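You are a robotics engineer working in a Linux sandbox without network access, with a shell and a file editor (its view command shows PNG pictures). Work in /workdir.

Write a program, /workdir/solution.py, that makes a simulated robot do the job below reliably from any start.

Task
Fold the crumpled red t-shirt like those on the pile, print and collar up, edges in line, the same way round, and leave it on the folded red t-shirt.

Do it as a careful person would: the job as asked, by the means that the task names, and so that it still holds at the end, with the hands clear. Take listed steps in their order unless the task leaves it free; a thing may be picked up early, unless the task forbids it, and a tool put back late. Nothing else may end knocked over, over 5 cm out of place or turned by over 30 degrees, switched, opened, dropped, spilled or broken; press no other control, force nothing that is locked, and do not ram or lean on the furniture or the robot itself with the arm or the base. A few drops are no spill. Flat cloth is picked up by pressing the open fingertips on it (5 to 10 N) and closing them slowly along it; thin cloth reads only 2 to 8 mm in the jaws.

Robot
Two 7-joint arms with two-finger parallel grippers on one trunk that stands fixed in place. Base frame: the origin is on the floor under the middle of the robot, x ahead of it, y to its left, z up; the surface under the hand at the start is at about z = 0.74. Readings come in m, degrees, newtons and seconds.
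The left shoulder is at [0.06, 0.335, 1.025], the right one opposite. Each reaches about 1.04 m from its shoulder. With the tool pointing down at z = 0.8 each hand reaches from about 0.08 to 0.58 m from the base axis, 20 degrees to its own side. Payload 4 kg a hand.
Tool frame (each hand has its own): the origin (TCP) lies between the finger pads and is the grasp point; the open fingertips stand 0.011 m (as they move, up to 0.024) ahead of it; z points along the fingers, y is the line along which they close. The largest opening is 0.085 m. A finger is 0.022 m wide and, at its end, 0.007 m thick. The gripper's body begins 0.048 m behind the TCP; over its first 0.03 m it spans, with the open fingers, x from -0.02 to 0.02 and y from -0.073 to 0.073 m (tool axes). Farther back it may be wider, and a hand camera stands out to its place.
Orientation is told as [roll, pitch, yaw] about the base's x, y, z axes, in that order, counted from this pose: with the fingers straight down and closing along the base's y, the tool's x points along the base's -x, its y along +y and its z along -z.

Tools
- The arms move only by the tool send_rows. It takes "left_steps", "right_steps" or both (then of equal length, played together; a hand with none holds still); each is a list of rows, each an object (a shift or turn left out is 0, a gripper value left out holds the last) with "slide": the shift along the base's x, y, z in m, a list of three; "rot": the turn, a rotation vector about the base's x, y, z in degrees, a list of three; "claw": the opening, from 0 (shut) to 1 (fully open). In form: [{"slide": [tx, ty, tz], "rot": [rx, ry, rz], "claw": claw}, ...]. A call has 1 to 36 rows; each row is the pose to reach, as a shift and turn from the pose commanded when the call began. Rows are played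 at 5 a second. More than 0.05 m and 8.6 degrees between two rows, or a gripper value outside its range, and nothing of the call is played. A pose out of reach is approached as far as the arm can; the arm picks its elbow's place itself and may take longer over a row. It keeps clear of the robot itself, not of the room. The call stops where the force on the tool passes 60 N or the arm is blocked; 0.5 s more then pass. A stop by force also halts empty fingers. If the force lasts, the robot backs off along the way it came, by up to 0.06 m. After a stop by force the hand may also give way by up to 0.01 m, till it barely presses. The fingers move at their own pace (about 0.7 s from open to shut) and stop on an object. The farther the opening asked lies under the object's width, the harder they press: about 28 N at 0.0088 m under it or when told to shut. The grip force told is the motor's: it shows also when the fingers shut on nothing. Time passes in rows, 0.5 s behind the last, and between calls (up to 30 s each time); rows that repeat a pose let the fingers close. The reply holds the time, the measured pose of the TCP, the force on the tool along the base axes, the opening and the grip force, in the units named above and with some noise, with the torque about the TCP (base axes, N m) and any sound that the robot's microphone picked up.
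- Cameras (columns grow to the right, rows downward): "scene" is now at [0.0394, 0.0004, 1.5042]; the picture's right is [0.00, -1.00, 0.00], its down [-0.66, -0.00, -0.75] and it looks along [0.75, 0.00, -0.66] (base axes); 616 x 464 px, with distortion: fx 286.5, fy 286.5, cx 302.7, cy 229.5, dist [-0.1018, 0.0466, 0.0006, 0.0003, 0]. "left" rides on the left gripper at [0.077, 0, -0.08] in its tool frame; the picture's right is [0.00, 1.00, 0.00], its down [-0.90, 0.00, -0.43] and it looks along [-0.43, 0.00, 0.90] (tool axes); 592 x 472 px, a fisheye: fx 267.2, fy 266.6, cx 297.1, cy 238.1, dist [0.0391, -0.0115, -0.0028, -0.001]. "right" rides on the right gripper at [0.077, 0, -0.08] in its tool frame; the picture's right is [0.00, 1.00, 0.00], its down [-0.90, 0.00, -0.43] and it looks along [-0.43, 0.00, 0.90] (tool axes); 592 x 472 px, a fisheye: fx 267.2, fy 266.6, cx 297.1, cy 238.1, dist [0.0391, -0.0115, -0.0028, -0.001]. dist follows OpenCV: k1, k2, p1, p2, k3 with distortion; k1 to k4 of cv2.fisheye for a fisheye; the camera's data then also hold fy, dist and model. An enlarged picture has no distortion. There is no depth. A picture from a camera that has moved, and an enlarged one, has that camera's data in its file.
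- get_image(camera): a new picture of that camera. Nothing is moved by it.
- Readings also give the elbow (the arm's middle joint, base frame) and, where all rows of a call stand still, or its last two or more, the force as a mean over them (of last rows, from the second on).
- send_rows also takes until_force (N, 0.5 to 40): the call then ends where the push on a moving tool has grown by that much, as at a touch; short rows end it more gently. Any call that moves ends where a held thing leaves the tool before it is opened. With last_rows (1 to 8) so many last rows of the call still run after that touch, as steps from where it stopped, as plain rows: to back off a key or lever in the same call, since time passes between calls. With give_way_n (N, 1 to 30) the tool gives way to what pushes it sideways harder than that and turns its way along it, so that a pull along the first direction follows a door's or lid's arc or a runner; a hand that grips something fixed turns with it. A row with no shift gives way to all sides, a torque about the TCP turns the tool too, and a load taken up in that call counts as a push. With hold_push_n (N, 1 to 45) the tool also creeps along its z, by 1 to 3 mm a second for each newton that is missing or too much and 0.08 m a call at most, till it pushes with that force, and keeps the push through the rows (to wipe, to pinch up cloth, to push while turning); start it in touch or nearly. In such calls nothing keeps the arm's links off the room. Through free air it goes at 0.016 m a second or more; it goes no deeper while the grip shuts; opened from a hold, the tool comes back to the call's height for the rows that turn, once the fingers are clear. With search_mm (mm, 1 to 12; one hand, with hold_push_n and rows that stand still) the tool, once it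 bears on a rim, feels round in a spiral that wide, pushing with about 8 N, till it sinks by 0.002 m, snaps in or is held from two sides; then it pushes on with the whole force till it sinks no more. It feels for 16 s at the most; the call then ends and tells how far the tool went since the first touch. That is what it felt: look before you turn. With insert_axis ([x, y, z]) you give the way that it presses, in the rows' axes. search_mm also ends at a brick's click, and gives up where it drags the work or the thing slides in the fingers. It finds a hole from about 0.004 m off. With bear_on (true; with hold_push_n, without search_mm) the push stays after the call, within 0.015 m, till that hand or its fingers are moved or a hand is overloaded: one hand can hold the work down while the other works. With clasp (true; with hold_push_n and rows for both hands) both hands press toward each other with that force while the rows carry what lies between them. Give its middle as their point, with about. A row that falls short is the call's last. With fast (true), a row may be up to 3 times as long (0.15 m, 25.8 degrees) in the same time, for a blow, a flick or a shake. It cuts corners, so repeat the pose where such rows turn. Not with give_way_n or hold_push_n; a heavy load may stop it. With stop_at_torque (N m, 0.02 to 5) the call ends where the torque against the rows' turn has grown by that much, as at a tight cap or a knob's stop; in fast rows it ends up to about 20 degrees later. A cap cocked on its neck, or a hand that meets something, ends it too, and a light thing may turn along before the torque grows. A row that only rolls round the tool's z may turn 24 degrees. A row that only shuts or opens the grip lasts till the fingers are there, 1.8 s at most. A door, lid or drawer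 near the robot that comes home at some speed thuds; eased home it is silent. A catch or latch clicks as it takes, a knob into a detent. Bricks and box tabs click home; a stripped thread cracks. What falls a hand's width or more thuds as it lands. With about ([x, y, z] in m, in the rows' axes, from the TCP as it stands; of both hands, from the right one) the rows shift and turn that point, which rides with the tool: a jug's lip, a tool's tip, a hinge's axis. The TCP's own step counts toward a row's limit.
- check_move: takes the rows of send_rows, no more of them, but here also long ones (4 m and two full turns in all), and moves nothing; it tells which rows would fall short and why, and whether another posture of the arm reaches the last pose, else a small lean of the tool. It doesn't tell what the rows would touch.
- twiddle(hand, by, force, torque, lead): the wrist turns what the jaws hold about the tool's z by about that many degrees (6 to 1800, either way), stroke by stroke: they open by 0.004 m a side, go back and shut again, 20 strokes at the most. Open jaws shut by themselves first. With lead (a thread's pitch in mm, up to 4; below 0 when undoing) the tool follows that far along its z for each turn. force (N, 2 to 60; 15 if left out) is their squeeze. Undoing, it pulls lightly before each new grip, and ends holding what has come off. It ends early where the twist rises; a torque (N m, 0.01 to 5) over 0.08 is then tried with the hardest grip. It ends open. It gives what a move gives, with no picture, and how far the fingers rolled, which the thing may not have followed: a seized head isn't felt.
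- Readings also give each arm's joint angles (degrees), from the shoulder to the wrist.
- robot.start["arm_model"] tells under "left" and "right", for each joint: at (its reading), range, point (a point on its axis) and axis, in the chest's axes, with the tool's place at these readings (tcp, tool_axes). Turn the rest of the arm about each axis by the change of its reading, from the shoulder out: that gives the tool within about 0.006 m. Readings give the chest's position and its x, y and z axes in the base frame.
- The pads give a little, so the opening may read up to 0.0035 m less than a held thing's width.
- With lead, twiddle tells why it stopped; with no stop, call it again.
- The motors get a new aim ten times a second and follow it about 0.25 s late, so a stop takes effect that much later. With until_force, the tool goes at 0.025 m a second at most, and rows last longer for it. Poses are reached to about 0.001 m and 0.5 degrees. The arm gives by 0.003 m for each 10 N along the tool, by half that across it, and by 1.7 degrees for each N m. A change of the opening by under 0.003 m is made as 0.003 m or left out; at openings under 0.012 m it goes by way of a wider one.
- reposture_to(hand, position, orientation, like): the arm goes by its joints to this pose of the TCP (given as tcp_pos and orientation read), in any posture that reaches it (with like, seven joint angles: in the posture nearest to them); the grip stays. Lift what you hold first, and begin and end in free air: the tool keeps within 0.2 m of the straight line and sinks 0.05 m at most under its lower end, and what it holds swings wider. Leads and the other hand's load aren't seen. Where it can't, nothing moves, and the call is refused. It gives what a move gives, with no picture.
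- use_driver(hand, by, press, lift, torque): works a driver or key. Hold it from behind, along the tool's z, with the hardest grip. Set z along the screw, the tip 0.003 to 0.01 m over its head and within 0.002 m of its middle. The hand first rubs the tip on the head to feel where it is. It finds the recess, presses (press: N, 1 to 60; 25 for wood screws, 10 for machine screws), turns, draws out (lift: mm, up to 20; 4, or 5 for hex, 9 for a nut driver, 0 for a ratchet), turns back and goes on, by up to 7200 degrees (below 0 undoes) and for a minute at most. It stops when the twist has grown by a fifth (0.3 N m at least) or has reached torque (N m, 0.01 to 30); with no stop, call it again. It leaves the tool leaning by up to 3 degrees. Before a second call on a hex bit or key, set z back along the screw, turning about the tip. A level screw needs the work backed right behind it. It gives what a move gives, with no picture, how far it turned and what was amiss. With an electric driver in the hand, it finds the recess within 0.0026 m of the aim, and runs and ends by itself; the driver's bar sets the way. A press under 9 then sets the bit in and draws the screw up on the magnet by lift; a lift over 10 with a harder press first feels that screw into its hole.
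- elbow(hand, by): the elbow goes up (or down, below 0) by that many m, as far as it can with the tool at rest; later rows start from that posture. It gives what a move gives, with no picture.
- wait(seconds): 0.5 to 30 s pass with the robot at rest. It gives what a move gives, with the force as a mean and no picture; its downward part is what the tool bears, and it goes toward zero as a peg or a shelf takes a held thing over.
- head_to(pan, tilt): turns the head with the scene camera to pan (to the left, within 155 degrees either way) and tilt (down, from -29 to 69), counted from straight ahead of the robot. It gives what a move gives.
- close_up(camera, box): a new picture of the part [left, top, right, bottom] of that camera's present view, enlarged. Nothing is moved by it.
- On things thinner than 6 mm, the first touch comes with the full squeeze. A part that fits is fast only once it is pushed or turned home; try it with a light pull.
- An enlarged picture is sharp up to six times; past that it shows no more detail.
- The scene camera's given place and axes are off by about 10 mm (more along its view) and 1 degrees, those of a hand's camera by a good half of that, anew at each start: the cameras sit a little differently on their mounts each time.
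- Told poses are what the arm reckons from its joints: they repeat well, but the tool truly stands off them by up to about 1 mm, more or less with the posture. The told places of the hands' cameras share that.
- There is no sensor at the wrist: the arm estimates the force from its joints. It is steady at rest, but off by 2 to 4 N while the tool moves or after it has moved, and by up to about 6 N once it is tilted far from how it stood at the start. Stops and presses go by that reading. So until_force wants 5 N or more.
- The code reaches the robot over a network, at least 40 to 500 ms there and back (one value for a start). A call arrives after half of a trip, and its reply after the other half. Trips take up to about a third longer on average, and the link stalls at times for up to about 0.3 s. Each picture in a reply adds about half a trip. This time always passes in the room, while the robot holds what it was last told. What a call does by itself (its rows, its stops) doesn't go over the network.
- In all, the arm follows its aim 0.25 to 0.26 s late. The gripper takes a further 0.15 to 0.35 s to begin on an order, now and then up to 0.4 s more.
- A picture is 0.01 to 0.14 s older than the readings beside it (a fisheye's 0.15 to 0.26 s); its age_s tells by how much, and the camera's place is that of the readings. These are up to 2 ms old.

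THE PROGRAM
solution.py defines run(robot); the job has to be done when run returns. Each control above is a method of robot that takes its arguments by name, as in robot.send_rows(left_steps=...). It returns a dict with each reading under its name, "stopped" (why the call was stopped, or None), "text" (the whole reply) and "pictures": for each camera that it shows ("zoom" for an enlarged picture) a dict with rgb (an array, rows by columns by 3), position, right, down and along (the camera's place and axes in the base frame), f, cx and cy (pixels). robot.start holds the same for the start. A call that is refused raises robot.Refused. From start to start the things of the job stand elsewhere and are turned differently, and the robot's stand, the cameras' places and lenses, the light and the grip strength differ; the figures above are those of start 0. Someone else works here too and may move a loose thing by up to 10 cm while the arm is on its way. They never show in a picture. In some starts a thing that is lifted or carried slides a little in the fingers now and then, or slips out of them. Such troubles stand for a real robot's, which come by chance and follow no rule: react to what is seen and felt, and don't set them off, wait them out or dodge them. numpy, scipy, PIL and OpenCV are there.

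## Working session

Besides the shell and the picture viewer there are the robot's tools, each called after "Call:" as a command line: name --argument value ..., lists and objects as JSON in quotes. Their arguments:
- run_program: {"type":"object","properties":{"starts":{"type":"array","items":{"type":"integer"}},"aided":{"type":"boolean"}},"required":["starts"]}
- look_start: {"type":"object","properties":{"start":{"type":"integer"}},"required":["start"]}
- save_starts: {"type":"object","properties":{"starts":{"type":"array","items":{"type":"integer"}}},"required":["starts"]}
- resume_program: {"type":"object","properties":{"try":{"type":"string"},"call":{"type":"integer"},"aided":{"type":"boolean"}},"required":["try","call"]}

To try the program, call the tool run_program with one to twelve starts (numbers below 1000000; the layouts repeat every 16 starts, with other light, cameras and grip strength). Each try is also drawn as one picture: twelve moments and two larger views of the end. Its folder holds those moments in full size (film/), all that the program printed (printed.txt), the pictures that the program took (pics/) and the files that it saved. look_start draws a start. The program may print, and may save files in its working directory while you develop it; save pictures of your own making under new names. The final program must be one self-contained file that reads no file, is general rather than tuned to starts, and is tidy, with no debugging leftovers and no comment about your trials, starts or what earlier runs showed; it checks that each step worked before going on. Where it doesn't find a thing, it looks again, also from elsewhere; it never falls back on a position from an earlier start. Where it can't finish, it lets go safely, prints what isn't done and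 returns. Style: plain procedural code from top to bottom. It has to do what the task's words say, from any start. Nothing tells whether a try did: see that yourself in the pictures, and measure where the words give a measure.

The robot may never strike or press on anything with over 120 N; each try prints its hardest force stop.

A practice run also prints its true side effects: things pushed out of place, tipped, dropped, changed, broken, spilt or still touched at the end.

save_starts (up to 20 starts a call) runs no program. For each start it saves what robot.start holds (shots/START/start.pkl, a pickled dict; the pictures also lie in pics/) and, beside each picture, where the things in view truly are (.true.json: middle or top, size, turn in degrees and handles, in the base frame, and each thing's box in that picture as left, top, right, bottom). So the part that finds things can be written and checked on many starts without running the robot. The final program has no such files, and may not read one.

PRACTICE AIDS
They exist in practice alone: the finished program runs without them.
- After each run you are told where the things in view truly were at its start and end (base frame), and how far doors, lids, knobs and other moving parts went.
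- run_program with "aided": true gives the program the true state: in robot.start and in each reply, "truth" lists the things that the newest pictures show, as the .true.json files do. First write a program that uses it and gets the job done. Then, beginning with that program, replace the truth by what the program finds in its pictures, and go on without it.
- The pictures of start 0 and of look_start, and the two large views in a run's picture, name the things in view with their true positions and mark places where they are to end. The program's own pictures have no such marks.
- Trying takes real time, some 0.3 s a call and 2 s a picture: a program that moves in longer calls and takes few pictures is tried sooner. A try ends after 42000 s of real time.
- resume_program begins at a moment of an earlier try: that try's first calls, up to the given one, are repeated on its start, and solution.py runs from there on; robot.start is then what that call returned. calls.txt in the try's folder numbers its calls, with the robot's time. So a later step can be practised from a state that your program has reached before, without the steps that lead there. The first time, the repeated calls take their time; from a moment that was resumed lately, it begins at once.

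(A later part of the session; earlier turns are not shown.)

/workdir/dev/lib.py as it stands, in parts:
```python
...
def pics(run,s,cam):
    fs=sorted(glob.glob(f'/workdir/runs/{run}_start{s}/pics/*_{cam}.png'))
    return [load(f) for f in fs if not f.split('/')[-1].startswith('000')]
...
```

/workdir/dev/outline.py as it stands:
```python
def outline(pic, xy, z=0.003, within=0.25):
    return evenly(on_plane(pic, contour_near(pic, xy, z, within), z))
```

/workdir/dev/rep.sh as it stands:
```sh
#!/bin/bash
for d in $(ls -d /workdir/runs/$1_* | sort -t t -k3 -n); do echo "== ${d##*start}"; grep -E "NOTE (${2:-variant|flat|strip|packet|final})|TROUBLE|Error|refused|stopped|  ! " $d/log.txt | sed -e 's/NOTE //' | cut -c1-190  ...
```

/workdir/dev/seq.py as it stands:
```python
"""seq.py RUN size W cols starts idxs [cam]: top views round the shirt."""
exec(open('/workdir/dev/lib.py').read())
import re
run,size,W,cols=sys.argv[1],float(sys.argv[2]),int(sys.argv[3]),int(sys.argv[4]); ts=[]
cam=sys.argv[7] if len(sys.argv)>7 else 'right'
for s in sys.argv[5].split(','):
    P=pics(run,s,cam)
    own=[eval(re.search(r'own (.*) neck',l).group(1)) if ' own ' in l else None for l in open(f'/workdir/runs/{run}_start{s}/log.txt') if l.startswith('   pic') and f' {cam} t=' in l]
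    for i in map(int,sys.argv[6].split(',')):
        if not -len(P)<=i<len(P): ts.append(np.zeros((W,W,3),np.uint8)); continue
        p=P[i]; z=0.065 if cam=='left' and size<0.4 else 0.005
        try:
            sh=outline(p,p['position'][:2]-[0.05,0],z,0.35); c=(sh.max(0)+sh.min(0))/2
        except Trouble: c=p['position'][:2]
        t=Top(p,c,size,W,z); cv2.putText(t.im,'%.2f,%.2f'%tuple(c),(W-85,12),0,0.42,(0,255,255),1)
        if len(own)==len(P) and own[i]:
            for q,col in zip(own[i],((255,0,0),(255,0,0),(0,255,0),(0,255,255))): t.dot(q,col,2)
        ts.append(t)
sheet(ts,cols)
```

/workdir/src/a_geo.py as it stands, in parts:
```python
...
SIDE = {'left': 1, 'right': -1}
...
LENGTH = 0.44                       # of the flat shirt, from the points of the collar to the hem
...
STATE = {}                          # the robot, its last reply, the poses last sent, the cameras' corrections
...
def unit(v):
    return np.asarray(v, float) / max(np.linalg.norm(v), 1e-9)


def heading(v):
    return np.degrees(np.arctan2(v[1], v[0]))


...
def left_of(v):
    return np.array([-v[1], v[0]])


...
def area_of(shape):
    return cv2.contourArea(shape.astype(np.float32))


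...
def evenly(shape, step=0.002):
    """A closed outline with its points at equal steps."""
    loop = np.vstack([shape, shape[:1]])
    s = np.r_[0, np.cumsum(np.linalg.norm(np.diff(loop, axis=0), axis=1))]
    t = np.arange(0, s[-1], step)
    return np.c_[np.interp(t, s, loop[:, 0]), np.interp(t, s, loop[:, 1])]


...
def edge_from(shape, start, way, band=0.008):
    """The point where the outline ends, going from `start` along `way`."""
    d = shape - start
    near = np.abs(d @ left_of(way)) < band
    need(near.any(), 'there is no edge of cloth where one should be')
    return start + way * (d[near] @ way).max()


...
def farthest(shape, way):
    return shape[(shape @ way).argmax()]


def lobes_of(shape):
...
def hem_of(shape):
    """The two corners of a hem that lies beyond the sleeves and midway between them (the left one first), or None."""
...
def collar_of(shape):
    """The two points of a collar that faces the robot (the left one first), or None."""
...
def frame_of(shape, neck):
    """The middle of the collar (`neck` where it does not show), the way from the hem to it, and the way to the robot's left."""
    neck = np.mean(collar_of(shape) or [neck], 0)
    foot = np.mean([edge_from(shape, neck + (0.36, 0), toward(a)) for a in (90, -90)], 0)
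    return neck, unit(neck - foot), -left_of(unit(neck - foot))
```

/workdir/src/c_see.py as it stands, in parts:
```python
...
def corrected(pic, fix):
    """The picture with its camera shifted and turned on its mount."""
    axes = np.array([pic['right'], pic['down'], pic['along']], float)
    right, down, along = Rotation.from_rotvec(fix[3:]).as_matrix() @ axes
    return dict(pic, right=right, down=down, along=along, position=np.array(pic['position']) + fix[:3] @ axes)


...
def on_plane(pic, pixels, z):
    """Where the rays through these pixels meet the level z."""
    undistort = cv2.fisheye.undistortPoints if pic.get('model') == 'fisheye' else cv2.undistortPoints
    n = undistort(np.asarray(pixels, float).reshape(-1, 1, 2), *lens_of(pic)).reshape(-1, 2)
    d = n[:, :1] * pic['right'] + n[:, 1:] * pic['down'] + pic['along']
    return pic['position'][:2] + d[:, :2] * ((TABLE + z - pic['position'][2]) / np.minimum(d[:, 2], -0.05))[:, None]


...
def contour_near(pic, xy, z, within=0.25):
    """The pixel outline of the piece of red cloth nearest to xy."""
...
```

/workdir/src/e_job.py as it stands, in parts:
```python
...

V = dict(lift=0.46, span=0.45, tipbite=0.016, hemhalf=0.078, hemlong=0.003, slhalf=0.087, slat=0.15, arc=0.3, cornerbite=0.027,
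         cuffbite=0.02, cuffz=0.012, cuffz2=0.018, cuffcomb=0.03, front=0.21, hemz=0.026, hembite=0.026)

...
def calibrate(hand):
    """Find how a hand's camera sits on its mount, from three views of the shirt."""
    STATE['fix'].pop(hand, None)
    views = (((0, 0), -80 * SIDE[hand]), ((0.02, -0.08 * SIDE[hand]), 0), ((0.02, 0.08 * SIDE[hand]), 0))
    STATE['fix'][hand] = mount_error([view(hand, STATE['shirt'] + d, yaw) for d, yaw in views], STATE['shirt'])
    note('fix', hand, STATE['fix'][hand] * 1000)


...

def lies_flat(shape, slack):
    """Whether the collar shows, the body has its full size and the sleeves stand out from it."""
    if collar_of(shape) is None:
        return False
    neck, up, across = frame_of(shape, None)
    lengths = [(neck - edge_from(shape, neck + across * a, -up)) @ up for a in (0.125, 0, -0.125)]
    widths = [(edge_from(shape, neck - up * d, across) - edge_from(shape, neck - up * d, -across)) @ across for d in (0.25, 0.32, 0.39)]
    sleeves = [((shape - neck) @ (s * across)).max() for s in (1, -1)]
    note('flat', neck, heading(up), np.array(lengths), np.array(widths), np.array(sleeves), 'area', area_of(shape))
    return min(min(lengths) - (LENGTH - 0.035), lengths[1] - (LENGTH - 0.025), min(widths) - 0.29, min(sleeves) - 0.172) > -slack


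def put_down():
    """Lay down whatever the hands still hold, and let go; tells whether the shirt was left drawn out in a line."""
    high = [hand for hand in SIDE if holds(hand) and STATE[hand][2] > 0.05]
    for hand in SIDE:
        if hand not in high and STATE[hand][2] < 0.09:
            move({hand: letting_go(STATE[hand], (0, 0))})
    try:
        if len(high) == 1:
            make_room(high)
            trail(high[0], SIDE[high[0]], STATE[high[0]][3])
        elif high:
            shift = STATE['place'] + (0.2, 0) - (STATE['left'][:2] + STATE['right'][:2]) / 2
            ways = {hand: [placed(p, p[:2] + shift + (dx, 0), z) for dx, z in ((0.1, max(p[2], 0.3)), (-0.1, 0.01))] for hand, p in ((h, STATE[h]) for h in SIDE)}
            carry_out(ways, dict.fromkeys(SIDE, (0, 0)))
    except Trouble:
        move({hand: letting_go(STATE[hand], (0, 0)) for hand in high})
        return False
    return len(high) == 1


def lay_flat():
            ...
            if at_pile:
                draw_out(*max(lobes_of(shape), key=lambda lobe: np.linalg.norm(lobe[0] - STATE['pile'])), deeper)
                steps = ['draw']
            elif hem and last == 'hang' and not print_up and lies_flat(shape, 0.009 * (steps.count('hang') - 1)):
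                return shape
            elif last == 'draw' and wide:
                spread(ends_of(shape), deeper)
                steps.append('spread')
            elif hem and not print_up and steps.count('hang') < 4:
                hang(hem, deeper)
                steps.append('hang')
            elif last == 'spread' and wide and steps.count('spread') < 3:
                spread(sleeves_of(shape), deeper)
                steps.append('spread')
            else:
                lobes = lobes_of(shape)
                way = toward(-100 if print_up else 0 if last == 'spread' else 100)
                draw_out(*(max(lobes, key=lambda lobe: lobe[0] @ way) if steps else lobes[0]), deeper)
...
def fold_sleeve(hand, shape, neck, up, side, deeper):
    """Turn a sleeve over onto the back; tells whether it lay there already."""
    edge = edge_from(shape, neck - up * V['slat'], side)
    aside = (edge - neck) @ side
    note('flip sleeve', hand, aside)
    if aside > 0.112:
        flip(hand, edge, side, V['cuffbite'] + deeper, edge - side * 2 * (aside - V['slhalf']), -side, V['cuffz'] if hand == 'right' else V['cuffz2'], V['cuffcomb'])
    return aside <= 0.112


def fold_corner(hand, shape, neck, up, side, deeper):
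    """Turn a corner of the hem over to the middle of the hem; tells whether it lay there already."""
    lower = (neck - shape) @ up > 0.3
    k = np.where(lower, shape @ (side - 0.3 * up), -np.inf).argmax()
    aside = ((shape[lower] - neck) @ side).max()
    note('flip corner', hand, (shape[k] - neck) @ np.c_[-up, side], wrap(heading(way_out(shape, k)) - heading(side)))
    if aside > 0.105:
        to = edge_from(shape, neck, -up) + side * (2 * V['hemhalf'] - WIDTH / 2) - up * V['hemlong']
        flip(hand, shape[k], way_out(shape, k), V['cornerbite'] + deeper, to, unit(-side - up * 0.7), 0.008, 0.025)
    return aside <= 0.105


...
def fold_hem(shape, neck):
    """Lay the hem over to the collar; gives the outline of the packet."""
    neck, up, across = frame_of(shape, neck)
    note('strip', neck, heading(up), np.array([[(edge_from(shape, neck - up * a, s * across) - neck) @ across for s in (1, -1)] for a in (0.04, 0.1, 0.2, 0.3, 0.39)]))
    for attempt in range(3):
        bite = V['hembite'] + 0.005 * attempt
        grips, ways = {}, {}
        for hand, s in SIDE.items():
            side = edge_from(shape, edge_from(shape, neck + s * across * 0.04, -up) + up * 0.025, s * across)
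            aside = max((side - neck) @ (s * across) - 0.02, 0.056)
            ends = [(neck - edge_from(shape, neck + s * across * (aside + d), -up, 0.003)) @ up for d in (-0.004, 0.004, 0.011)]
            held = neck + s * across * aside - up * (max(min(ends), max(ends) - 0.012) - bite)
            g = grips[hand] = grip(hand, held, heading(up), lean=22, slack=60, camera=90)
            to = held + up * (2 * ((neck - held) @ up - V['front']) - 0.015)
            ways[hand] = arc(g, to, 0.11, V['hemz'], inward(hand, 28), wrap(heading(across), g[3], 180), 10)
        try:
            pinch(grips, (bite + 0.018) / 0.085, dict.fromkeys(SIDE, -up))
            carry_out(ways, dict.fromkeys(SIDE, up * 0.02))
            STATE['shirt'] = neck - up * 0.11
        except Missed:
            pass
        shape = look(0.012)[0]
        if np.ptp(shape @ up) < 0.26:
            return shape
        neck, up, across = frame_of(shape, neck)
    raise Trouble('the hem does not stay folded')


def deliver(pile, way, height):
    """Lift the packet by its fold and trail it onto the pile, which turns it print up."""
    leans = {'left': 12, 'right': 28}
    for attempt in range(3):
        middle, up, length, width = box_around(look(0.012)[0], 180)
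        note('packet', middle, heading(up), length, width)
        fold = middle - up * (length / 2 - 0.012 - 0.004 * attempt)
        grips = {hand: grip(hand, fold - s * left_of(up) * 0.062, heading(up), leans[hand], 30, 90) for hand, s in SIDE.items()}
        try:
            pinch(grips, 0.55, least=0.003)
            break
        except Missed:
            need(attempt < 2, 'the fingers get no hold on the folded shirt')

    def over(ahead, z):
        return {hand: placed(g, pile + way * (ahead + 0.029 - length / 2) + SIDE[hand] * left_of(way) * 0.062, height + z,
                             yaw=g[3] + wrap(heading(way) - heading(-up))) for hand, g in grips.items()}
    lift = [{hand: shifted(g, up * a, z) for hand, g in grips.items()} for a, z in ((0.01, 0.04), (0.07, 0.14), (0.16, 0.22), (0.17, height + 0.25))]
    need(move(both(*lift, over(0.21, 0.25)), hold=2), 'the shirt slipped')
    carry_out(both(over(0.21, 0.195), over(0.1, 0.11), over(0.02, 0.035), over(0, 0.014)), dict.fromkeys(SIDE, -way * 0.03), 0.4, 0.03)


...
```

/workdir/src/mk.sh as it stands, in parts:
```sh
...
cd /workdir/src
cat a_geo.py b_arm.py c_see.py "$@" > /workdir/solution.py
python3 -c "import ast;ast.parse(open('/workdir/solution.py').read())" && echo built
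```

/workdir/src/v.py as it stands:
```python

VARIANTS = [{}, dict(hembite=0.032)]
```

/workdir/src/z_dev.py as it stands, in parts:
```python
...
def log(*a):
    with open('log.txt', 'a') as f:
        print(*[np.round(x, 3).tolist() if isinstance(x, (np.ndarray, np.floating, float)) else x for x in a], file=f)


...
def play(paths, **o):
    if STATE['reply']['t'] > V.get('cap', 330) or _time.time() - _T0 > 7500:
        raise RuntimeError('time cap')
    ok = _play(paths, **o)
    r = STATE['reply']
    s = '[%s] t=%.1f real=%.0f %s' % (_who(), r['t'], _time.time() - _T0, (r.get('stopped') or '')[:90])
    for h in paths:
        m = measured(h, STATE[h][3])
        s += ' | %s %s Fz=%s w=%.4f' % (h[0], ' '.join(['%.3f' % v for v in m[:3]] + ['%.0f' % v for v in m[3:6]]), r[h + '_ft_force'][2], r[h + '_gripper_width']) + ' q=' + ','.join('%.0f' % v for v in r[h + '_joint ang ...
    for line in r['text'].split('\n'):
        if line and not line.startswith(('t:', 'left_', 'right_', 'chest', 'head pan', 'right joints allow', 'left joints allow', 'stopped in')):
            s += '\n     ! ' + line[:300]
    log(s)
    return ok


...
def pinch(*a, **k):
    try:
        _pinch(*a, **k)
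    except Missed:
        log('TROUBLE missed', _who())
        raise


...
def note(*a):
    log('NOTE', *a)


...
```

View /tmp/m1.png

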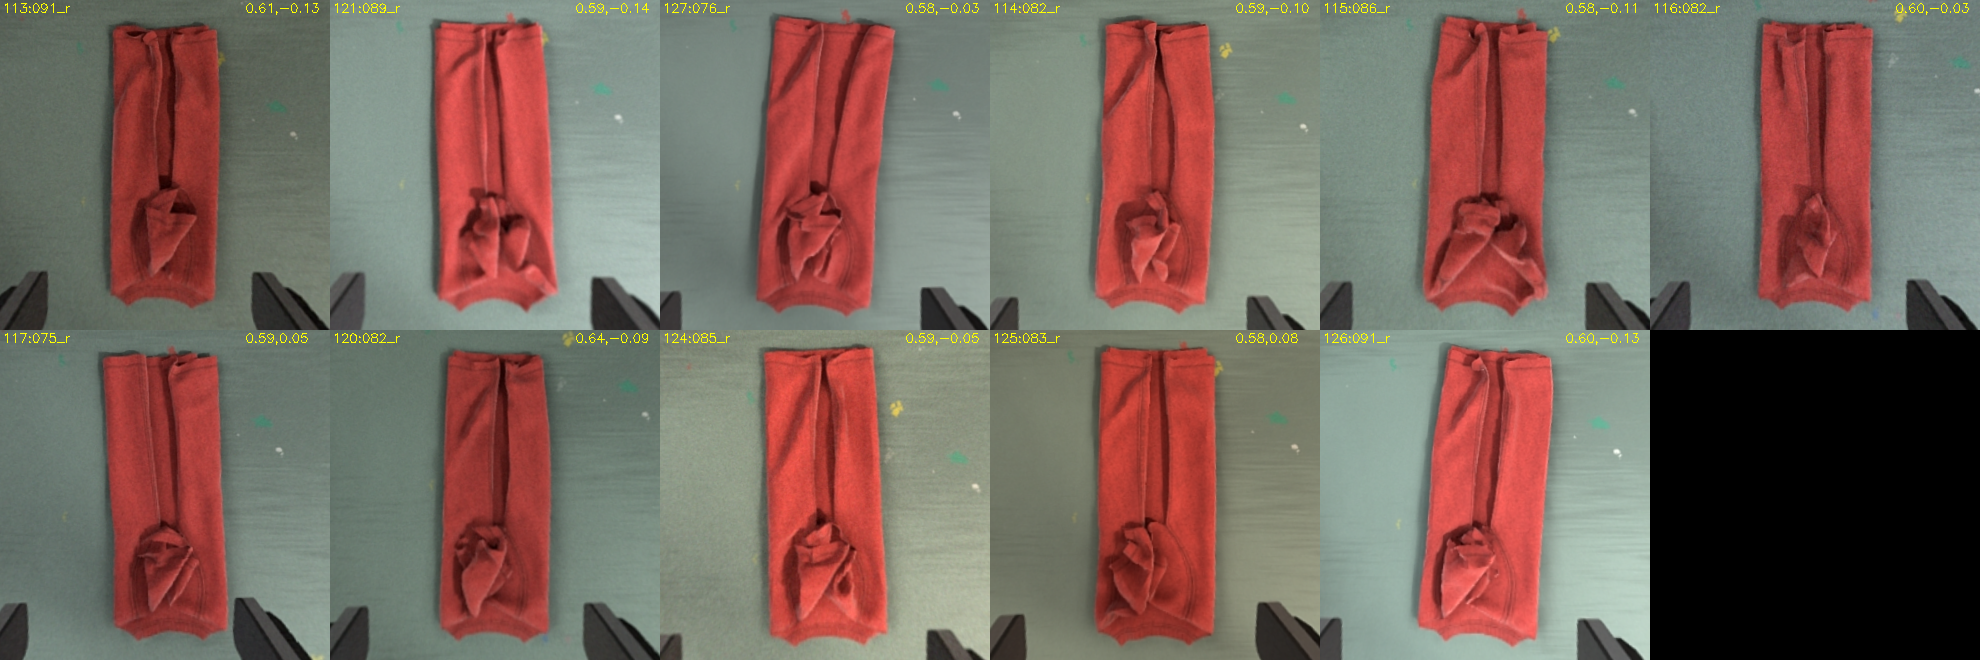

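View /tmp/m2.png

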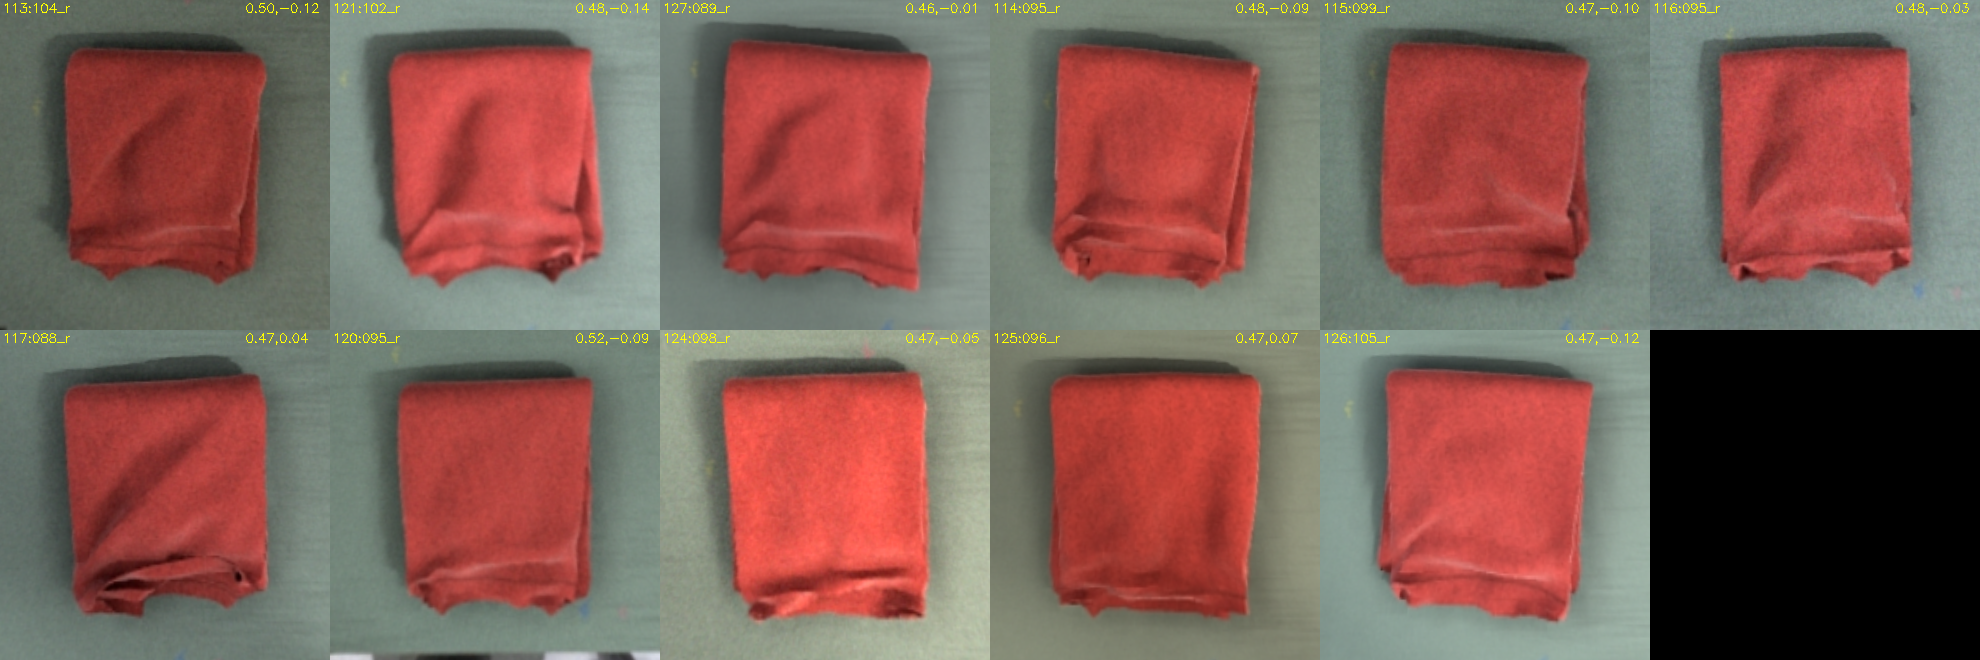

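```bash
cd /workdir/dev && for s in 121 126 124; do echo == $s; grep -E 'hang|NOTE (hem|tips)|spread<' ../runs/030_start$s/log.txt | grep -v '  pic' | sed -e 's/ q=[-0-9,]*//g' -e 's/real=[0-9]* //' | cut -c1-150 | head -14; done; python3 seq.py 030 0.56 330 6 113,114,115,116,117,120,121,124,125,126,127 3; for s in 113 114 115 116 117 120 121 124 125 126 127; do echo $s $(grep -E 'NOTE flip' ../runs/030_start$s/log.txt | sed -e 's/NOTE flip //' -e 's/sleeve /s/' -e 's/corner /c/' -e 's/right/R/' -e 's/left/L/'| tr '\n' ';') $(grep -c REPOSTURE ../runs/030_start$s/log.txt); done
```

```text
== 121
NOTE tips [0.483, 0.082] [0.419, -0.373] 0.459
[pinch<pinch<spread<lay_flat] t=32.3  | l 0.480 0.064 0.079 -98 -0 0 Fz=0.6 w=0.0389 | r 0.422 -0.358 0.078 81 -0 -0 Fz=0.1 w=0.0383
[pinch<pinch<spread<lay_flat] t=40.8  | l 0.481 0.066 0.004 -98 -0 -0 Fz=3.5 w=0.0049 | r 0.422 -0.358 0.003 80 -0 0 Fz=0.6 w=0.0040
[spread<lay_flat] t=44.9  | l 0.740 0.092 0.370 -90 20 -18 Fz=-1.1 w=0.0043 | r 0.740 -0.357 0.369 90 19 9 Fz=1.6 w=0.0036
[carry_out<spread<lay_flat] t=50.8  | l 0.385 0.122 0.100 -90 0 -0 Fz=0.3 w=0.0295 | r 0.385 -0.387 0.101 90 0 -0 Fz=-0.4 w=0.0301
NOTE hem [0.672, 0.044] [0.696, -0.255]
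[pinch<pinch<hang<lay_flat] t=57.4  | l 0.669 0.028 0.081 95 -0 0 Fz=0.3 w=0.0317 | r 0.691 -0.241 0.080 95 -0 -0 Fz=-0.3 w=0.0317
[pinch<pinch<hang<lay_flat] t=60.8  | l 0.654 0.027 0.003 94 0 0 Fz=2.4 w=0.0020 | r 0.676 -0.242 0.004 94 0 -0 Fz=1.6 w=0.0016
[pinch<pinch<hang<lay_flat] t=64.0  | l 0.676 0.030 0.096 95 1 -1 Fz=0.9 w=0.0308 | r 0.698 -0.240 0.096 94 0 -0 Fz=-0.6 w=0.0308
TROUBLE missed hang<lay_flat
NOTE hem [0.668, 0.042] [0.69, -0.26]
[pinch<pinch<hang<lay_flat] t=71.0  | l 0.663 0.026 0.080 94 0 -0 Fz=0.1 w=0.0356 | r 0.682 -0.246 0.079 94 0 0 Fz=-1.0 w=0.0360
[pinch<pinch<hang<lay_flat] t=74.4  | l 0.645 0.025 0.003 94 -0 -0 Fz=1.6 w=0.0020 | r 0.664 -0.247 0.004 94 -0 -0 Fz=0.5 w=0.0020
[hang<lay_flat] t=78.9  | l 0.301 0.008 0.470 90 -0 -20 Fz=-0.9 w=0.0020 | r 0.300 -0.274 0.470 90 3 21 Fz=1.9 w=0.0020
== 126
NOTE tips [0.46, 0.079] [0.503, -0.37] 0.451
[pinch<pinch<spread<lay_flat] t=37.3  | l 0.463 0.064 0.079 -85 0 0 Fz=0.7 w=0.0389 | r 0.503 -0.353 0.079 -87 -0 0 Fz=-1.8 w=0.0381
[pinch<pinch<spread<lay_flat] t=41.8  | l 0.461 0.063 0.002 -85 -0 0 Fz=1.0 w=0.0037 | r 0.502 -0.354 0.003 -87 -0 0 Fz=0.5 w=0.0048
[spread<lay_flat] t=45.7  | l 0.740 0.090 0.370 -90 21 -18 Fz=1.3 w=0.0037 | r 0.741 -0.359 0.370 -90 20 10 Fz=-3.2 w=0.0044
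[carry_out<spread<lay_flat] t=51.5  | l 0.385 0.119 0.100 -90 0 -0 Fz=0.0 w=0.0296 | r 0.385 -0.389 0.101 -90 0 0 Fz=-1.5 w=0.0296
NOTE hem [0.661, 0.033] [0.675, -0.27]
[pinch<pinch<hang<lay_flat] t=58.0  | l 0.657 0.018 0.080 92 -0 -0 Fz=-0.5 w=0.0314 | r 0.670 -0.255 0.080 93 0 -0 Fz=-1.7 w=0.0307
[pinch<pinch<hang<lay_flat] t=61.5  | l 0.642 0.017 0.003 92 0 -0 Fz=0.8 w=0.0022 | r 0.654 -0.255 0.003 93 0 -0 Fz=0.9 w=0.0015
[pinch<pinch<hang<lay_flat] t=64.6  | l 0.665 0.019 0.095 92 0 0 Fz=-0.3 w=0.0311 | r 0.677 -0.254 0.095 93 0 -0 Fz=-1.9 w=0.0307
TROUBLE missed hang<lay_flat
NOTE hem [0.651, 0.033] [0.671, -0.273]
[pinch<pinch<hang<lay_flat] t=71.8  | l 0.646 0.019 0.080 93 -0 -0 Fz=-0.2 w=0.0363 | r 0.664 -0.259 0.079 93 -0 -0 Fz=-1.6 w=0.0359
[pinch<pinch<hang<lay_flat] t=75.3  | l 0.628 0.017 0.003 93 0 0 Fz=0.5 w=0.0037 | r 0.646 -0.259 0.003 93 0 -0 Fz=1.0 w=0.0030
[hang<lay_flat] t=79.9  | l 0.301 0.006 0.470 90 0 -20 Fz=0.6 w=0.0037 | r 0.300 -0.276 0.469 90 4 21 Fz=-1.2 w=0.0022
== 124
NOTE tips [0.452, 0.171] [0.483, -0.285] 0.457
[pinch<pinch<spread<lay_flat] t=38.0  | l 0.454 0.156 0.080 -86 -0 0 Fz=-1.5 w=0.0393 | r 0.483 -0.270 0.079 89 0 0 Fz=-0.1 w=0.0389
[pinch<pinch<spread<lay_flat] t=43.0  | l 0.454 0.156 0.003 -86 -0 0 Fz=0.6 w=0.0040 | r 0.483 -0.269 0.003 89 0 0 Fz=1.6 w=0.0048
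[spread<lay_flat] t=47.7  | l 0.740 0.175 0.370 -90 19 -15 Fz=-0.8 w=0.0036 | r 0.740 -0.275 0.370 90 19 12 Fz=0.2 w=0.0048
[carry_out<spread<lay_flat] t=53.4  | l 0.385 0.204 0.101 -90 0 0 Fz=-1.8 w=0.0296 | r 0.385 -0.303 0.101 90 0 0 Fz=-0.1 w=0.0296
NOTE hem [0.652, 0.106] [0.66, -0.204]
[pinch<pinch<hang<lay_flat] t=60.5  | l 0.648 0.092 0.081 91 -0 0 Fz=-2.0 w=0.0309 | r 0.654 -0.190 0.080 91 -0 -0 Fz=0.3 w=0.0309
[pinch<pinch<hang<lay_flat] t=63.4  | l 0.633 0.091 0.004 91 -0 0 Fz=0.2 w=0.0027 | r 0.639 -0.189 0.003 91 0 0 Fz=0.6 w=0.0023
[hang<lay_flat] t=69.0  | l 0.301 0.091 0.470 90 0 -20 Fz=-0.2 w=0.0027 | r 0.300 -0.190 0.470 90 -0 20 Fz=-0.8 w=0.0023
[carry_out<hang<lay_flat] t=75.0  | l 0.795 0.098 0.099 90 10 -18 Fz=0.9 w=0.0300 | r 0.796 -0.197 0.100 90 9 17 Fz=0.3 w=0.0304
NOTE state ['draw', 'spread', 'hang'] wide True hem True collar True print 0.0 at pile False
113 sR 0.187;sR 0.08;cR [0.365, 0.142] 9.631;cR [0.423, 0.066] 36.483;sL 0.215;sL 0.075;cL [0.387, 0.127] 1.888;cL [0.424, 0.037] -35.413; 2
114 sR 0.181;sR 0.085;cR [0.387, 0.151] 22.6;cR [0.43, 0.072] 45.159;sL 0.194;sL 0.075;cL [0.379, 0.139] -10.643;cL [0.424, 0.043] -38.988; 1
115 sR 0.166;sR 0.086;cR [0.381, 0.156] 26.295;cR [0.421, 0.076] 30.399;sL 0.196;sL 0.078;cL [0.378, 0.138] -4.787;cL [0.424, 0.051] -35.122; 5
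116 sR 0.186;sR 0.083;cR [0.377, 0.155] 16.501;cR [0.429, 0.057] 33.937;sL 0.191;sL 0.08;cL [0.385, 0.133] -4.473;cL [0.432, 0.059] -40.272; 2
117 sR 0.182;sR 0.084;cR [0.377, 0.16] 24.5;cR [0.431, 0.064] 46.334;sL 0.206;sL 0.08;cL [0.429, 0.09] -39.489; 3
120 sR 0.185;sR 0.081;cR [0.4, 0.128] 33.029;cR [0.421, 0.047] 37.699;sL 0.186;sL 0.078;cL [0.371, 0.152] -4.425;cL [0.421, 0.062] -27.72; 1
121 sR 0.174;sR 0.09;cR [0.376, 0.153] 15.951;cR [0.427, 0.052] 37.915;sL 0.184;sL 0.077;cL [0.382, 0.142] -12.389;cL [0.425, 0.057] -35.003; 2
124 sR 0.213;sR 0.084;cR [0.39, 0.144] 20.804;cR [0.436, 0.044] 43.197;sL 0.203;sL 0.084;cL [0.396, 0.13] -1.182;cL [0.434, 0.063] -41.426; 3
125 sR 0.209;sR 0.088;cR [0.384, 0.154] 19.018;cR [0.426, 0.061] 25.303;sL 0.173;sL 0.085;cL [0.391, 0.147] -9.116;cL [0.432, 0.072] -37.377; 4
126 sR 0.195;sR 0.08;cR [0.373, 0.153] 14.862;cR [0.432, 0.066] 44.528;sL 0.186;sL 0.088;cL [0.386, 0.145] -6.016;cL [0.433, 0.047] -43.534; 4
127 sR 0.217;sR 0.081;cR [0.424, 0.099] 36.374;sL 0.212;sL 0.084;cL [0.401, 0.127] -5.335;cL [0.429, 0.054] -35.293; 4
```

View /tmp/m.png

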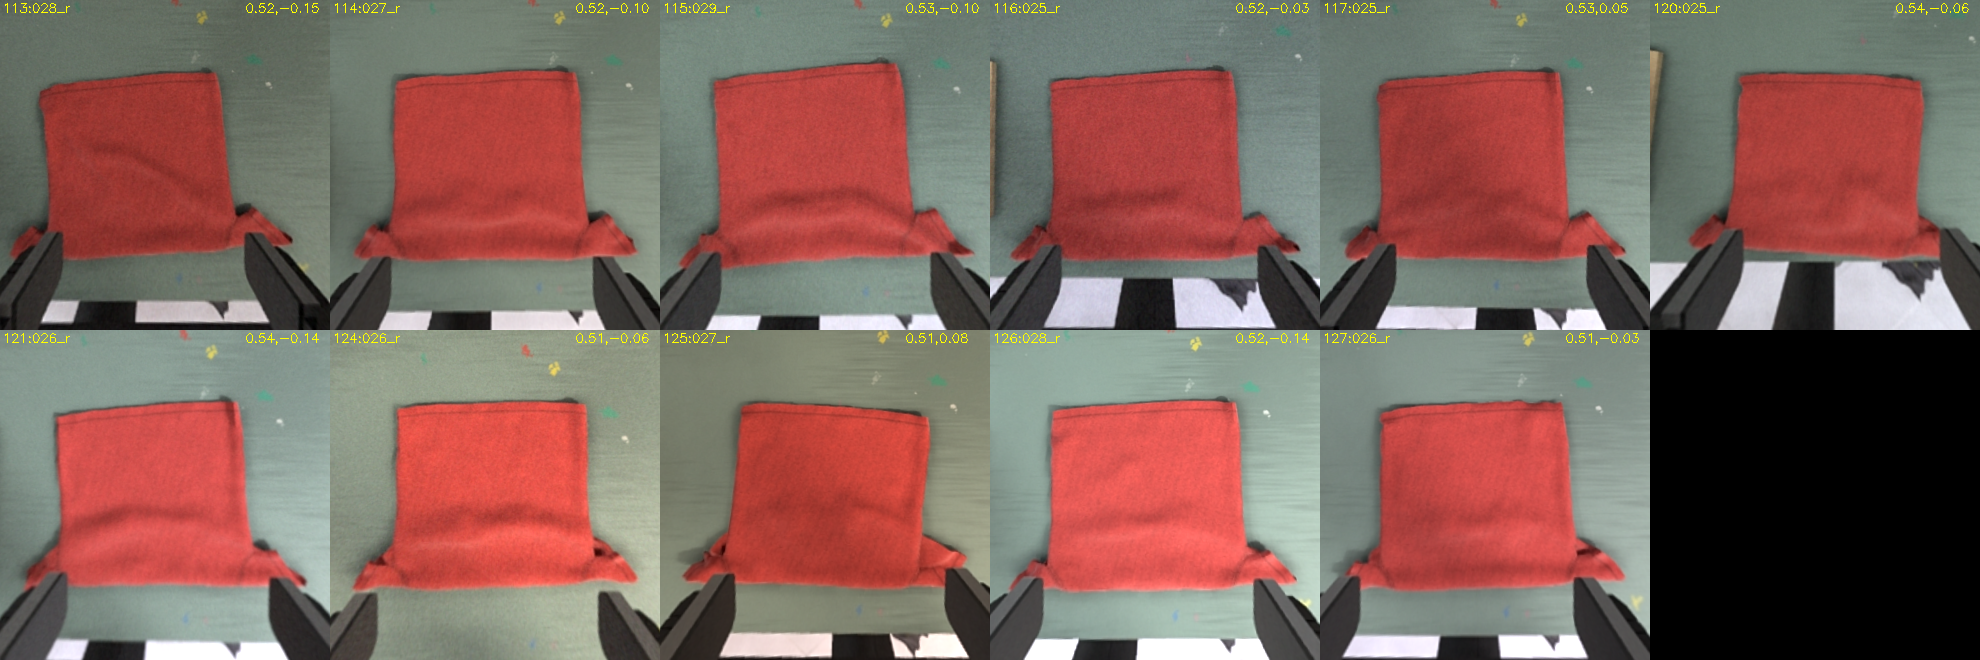

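```bash
cd /workdir/dev && cat > t12.py <<'E'
exec(open('/workdir/dev/lib.py').read())
import re
for run,ss in (('030',(113,114,115,116,117,120,121,124,125,126,127)),('029',(96,99,100,101,104))):
  for s in ss:
    L=open(f'/workdir/runs/{run}_start{s}/log.txt').read()
    fix=np.array(eval(re.search(r'NOTE fix right (.*)',L).group(1)))/1000
    p=pics(run,s,'right')[3]; H=[]
    for q in (p,corrected(p,fix)):
        H.append(np.array(hem_of(evenly(on_plane(q,contour_near(q,p['position'][:2],0.008),0.008 if q is p else 0.003)))))
    w=re.findall(r'w=([0-9.]+)',[l for l in L.split('\n') if l.startswith('[pinch<pinch<hang')][1])
    fl=re.search(r'NOTE flat \[.*?\] \S+ (\[.*?\])',L).group(1)
    print(s,'true bite',(0.02+H[1][:,0]-H[0][:,0]).round(3),'inside',(0.015+(H[1][:,1]-H[0][:,1])*[1,-1]).round(3),w,fl,'missed' if 'missed hang' in L else '')
E
python3 t12.py
```

```text
113 true bite [0.016 0.017] inside [0.022 0.019] ['0.0023', '0.0023'] [0.411, 0.407, 0.404] 
114 true bite [0.024 0.023] inside [0.014 0.019] ['0.0036', '0.0045'] [0.425, 0.424, 0.417] 
115 true bite [0.015 0.012] inside [0.013 0.017] ['0.0020', '0.0020'] [0.429, 0.428, 0.431] 
116 true bite [0.016 0.015] inside [0.022 0.016] ['0.0032', '0.0020'] [0.42, 0.42, 0.422] 
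117 true bite [0.015 0.018] inside [0.023 0.016] ['0.0025', '0.0025'] [0.42, 0.42, 0.422] 
120 true bite [0.017 0.015] inside [0.017 0.019] ['0.0024', '0.0021'] [0.418, 0.418, 0.423] 
121 true bite [0.005 0.008] inside [0.021 0.013] ['0.0020', '0.0016'] [0.429, 0.427, 0.426] missed
124 true bite [0.02 0.02] inside [0.01  0.018] ['0.0027', '0.0023'] [0.435, 0.437, 0.44] 
125 true bite [0.014 0.016] inside [0.021 0.012] ['0.0025', '0.0017'] [0.435, 0.438, 0.439] 
126 true bite [0.015 0.014] inside [0.016 0.016] ['0.0022', '0.0015'] [0.424, 0.424, 0.427] missed
127 true bite [0.016 0.017] inside [0.012 0.019] ['0.0020', '0.0020'] [0.436, 0.433, 0.436] 
96 true bite [0.014 0.014] inside [0.017 0.016] ['0.0029', '0.0014'] [0.429, 0.428, 0.431] missed
99 true bite [0.018 0.016] inside [0.01  0.023] ['0.0024', '0.0021'] [0.425, 0.425, 0.427] 
100 true bite [0.021 0.019] inside [0.009 0.021] ['0.0027', '0.0032'] [0.426, 0.427, 0.43] 
101 true bite [0.018 0.015] inside [0.013 0.015] ['0.0023', '0.0021'] [0.428, 0.436, 0.44] 
104 true bite [0.022 0.02 ] inside [0.014 0.025] ['0.0040', '0.0027'] [0.416, 0.416, 0.421] 
```

```bash
cd /workdir/src && grep -h "held thing left" ../runs/0[12]*/log.txt ../runs/030*/log.txt | cut -c1-60 | sed -e 's/t=.*//' | sort | uniq -c | sort -rn | head; cp e_job.py ../dev/e_job_030.py && python3 - <<'E'
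e=open('e_job.py').read()
old=e[e.index("def lies_flat("):e.index("def put_down")]
new='''def lies_flat(shape, slack):
    """Whether the collar shows, the body is square and of full size but for a curled hem, and the sleeves stand out from it."""
    if collar_of(shape) is None:
        return False
    neck, up, across = frame_of(shape, None)
    lengths = [(neck - edge_from(shape, neck + across * a, -up)) @ up for a in (0.125, 0, -0.125)]
    widths = [(edge_from(shape, neck - up * d, across) - edge_from(shape, neck - up * d, -across)) @ across for d in (0.25, 0.3, min(lengths) - 0.035)]
    sleeves = [((shape - neck) @ (s * across)).max() for s in (1, -1)]
    note('flat', neck, heading(up), np.array(lengths), np.array(widths), np.array(sleeves), 'area', area_of(shape))
    return min(min(lengths) - (LENGTH - 0.05), 0.025 - np.ptp(lengths), min(widths) - 0.29, min(sleeves) - 0.17) > -slack


'''
e=e.replace(old,new)
e=e.replace('''            elif hem and not print_up and steps.count('hang') < 4:
''','''            elif hem and 'right' not in STATE['fix']:
                calibrate('right')
            elif hem and not print_up and steps.count('hang') < 3:
''')
e=e.replace("edge - side * 2 * (aside - V['slhalf'])","edge - side * 2 * (aside - V['slhalf'][hand])")
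e=e.replace("slhalf=0.087","slhalf=dict(right=0.089, left=0.093)").replace("hemhalf=0.078","hemhalf=0.082").replace("front=0.21,","front=0.216,").replace("hembite=0.026","hembite=0.03, outs=0")
e=e.replace("aside > 0.112","aside > 0.115").replace("aside <= 0.112","aside <= 0.115").replace("aside > 0.105","aside > 0.11").replace("aside <= 0.105","aside <= 0.11")
e=e.replace('''    neck, up, across = frame_of(shape, neck)
    note('strip', neck, heading(up), np.array([[(edge_from(shape, neck - up * a, s * across) - neck) @ across for s in (1, -1)] for a in (0.04, 0.1, 0.2, 0.3, 0.39)]))
    for attempt in range(3):
''','''    for attempt in range(3):
        neck, up, across = midline_of(shape, neck)
        note('strip', neck, heading(up), np.array([[(edge_from(shape, neck - up * a, s * across) - neck) @ across for s in (1, -1)] for a in (0.04, 0.1, 0.2, 0.3, 0.37)]))
''')
e=e.replace('''            return shape
        neck, up, across = frame_of(shape, neck)
''','''            return shape
''')
e=e.replace('''        fold = middle - up * (length / 2 - 0.012 - 0.004 * attempt)
''','''        bite = (0.016 if V['outs'] else 0.012) + 0.004 * attempt
        fold = middle - up * (length / 2 - bite)
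''')
e=e.replace("pinch(grips, 0.55, least=0.003)","pinch(grips, 0.4 if V['outs'] else 0.55, dict.fromkeys(SIDE, -up) if V['outs'] else (), 0.003)")
e=e.replace("ahead + 0.029 - length / 2","ahead + 0.034 - length / 2")
open('e_job.py','w').write(e)
a=open('a_geo.py').read()
a=a.rstrip('\n')+'''


def midline_of(shape, neck):
    """As frame_of, but midway between the two long edges of the folded strip."""
    neck, up, across = frame_of(shape, neck)
    top, foot = (np.mean([edge_from(shape, neck - up * d, s * across) for d in depths for s in (1, -1)], 0) for depths in ((0.05, 0.1), (0.32, 0.36)))
    up = unit(top - foot)
    return top + up * ((neck - top) @ up), up, -left_of(up)


'''
open('a_geo.py','w').write(a)
E
echo "
VARIANTS = [{}, dict(outs=1)]" > v.py
sed -i "s/V.get('cap', 330)/V.get('cap', 420)/" z_dev.py
./mk.sh d_grip.py e_job.py v.py z_dev.py; cd ../dev; python3 t10.py 0 2 5 7 8 12 14; grep -h NOTE /tmp/mk/log0.txt | cut -c1-150
```

```text
      2 [spread<lay_flat] 
      2 [slide<pull_open<lay_flat] 
      2 [slide<pull_collar<lay_flat] 
      1 [spread] 
      1 [slide<tidy<lay_flat] 
built
start 0
the shirt lies folded on the pile
  t 158 calls 61
start 2
the shirt lies folded on the pile
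  t 156 calls 61
start 5
the shirt lies folded on the pile
  t 156 calls 61
start 7
the shirt lies folded on the pile
  t 155 calls 61
start 8
the shirt lies folded on the pile
  t 157 calls 61
start 12
the shirt lies folded on the pile
  t 157 calls 61
start 14
the shirt lies folded on the pile
  t 158 calls 61
NOTE variant {}
NOTE edge 0.419 place [0.434, -0.028]
NOTE state [] wide False hem False collar False print 0.0 at pile False
NOTE state ['draw'] wide True hem False collar False print 0.0 at pile False
NOTE tips [0.546, 0.176] [0.621, -0.282] 0.464
NOTE state ['draw', 'spread'] wide True hem True collar False print 0.0 at pile False
NOTE fix right [4.027, -2.639, 6.47, 3.495, -4.666, 4.714]
NOTE state ['draw', 'spread'] wide True hem True collar False print 0.0 at pile False
NOTE hem [0.803, 0.124] [0.812, -0.181]
NOTE state ['draw', 'spread', 'hang'] wide True hem True collar True print 0.0 at pile False
NOTE flat [0.44, -0.028] 179.802 [0.432, 0.432, 0.431] [0.308, 0.308, 0.306] [0.197, 0.197] area 0.133
NOTE fix left [3.978, -2.884, 4.993, 5.716, -4.704, 6.34]
NOTE fix right [3.809, -2.706, 4.859, 5.52, -5.486, 7.002]
NOTE flip sleeve right 0.198
NOTE flip sleeve right 0.086
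NOTE flip corner right [0.383, 0.146] 10.555
NOTE flip corner right [0.436, 0.074] 45.077
NOTE flip sleeve left 0.2
NOTE flip sleeve left 0.088
NOTE flip corner left [0.382, 0.151] -11.472
NOTE flip corner left [0.434, 0.078] -43.032
NOTE strip [0.436, -0.029] -179.929 [[0.085, -0.084], [0.083, -0.083], [0.08, -0.081], [0.078, -0.079], [0.077, -0.077]]
NOTE pile [0.665, 0.37] -0.08 0.225 0.184 0.054 0.028
NOTE packet [0.544, -0.028] -179.972 0.216 0.181
NOTE final [-0.001, -0.002, -0.001, -0.001] print 0.24
```

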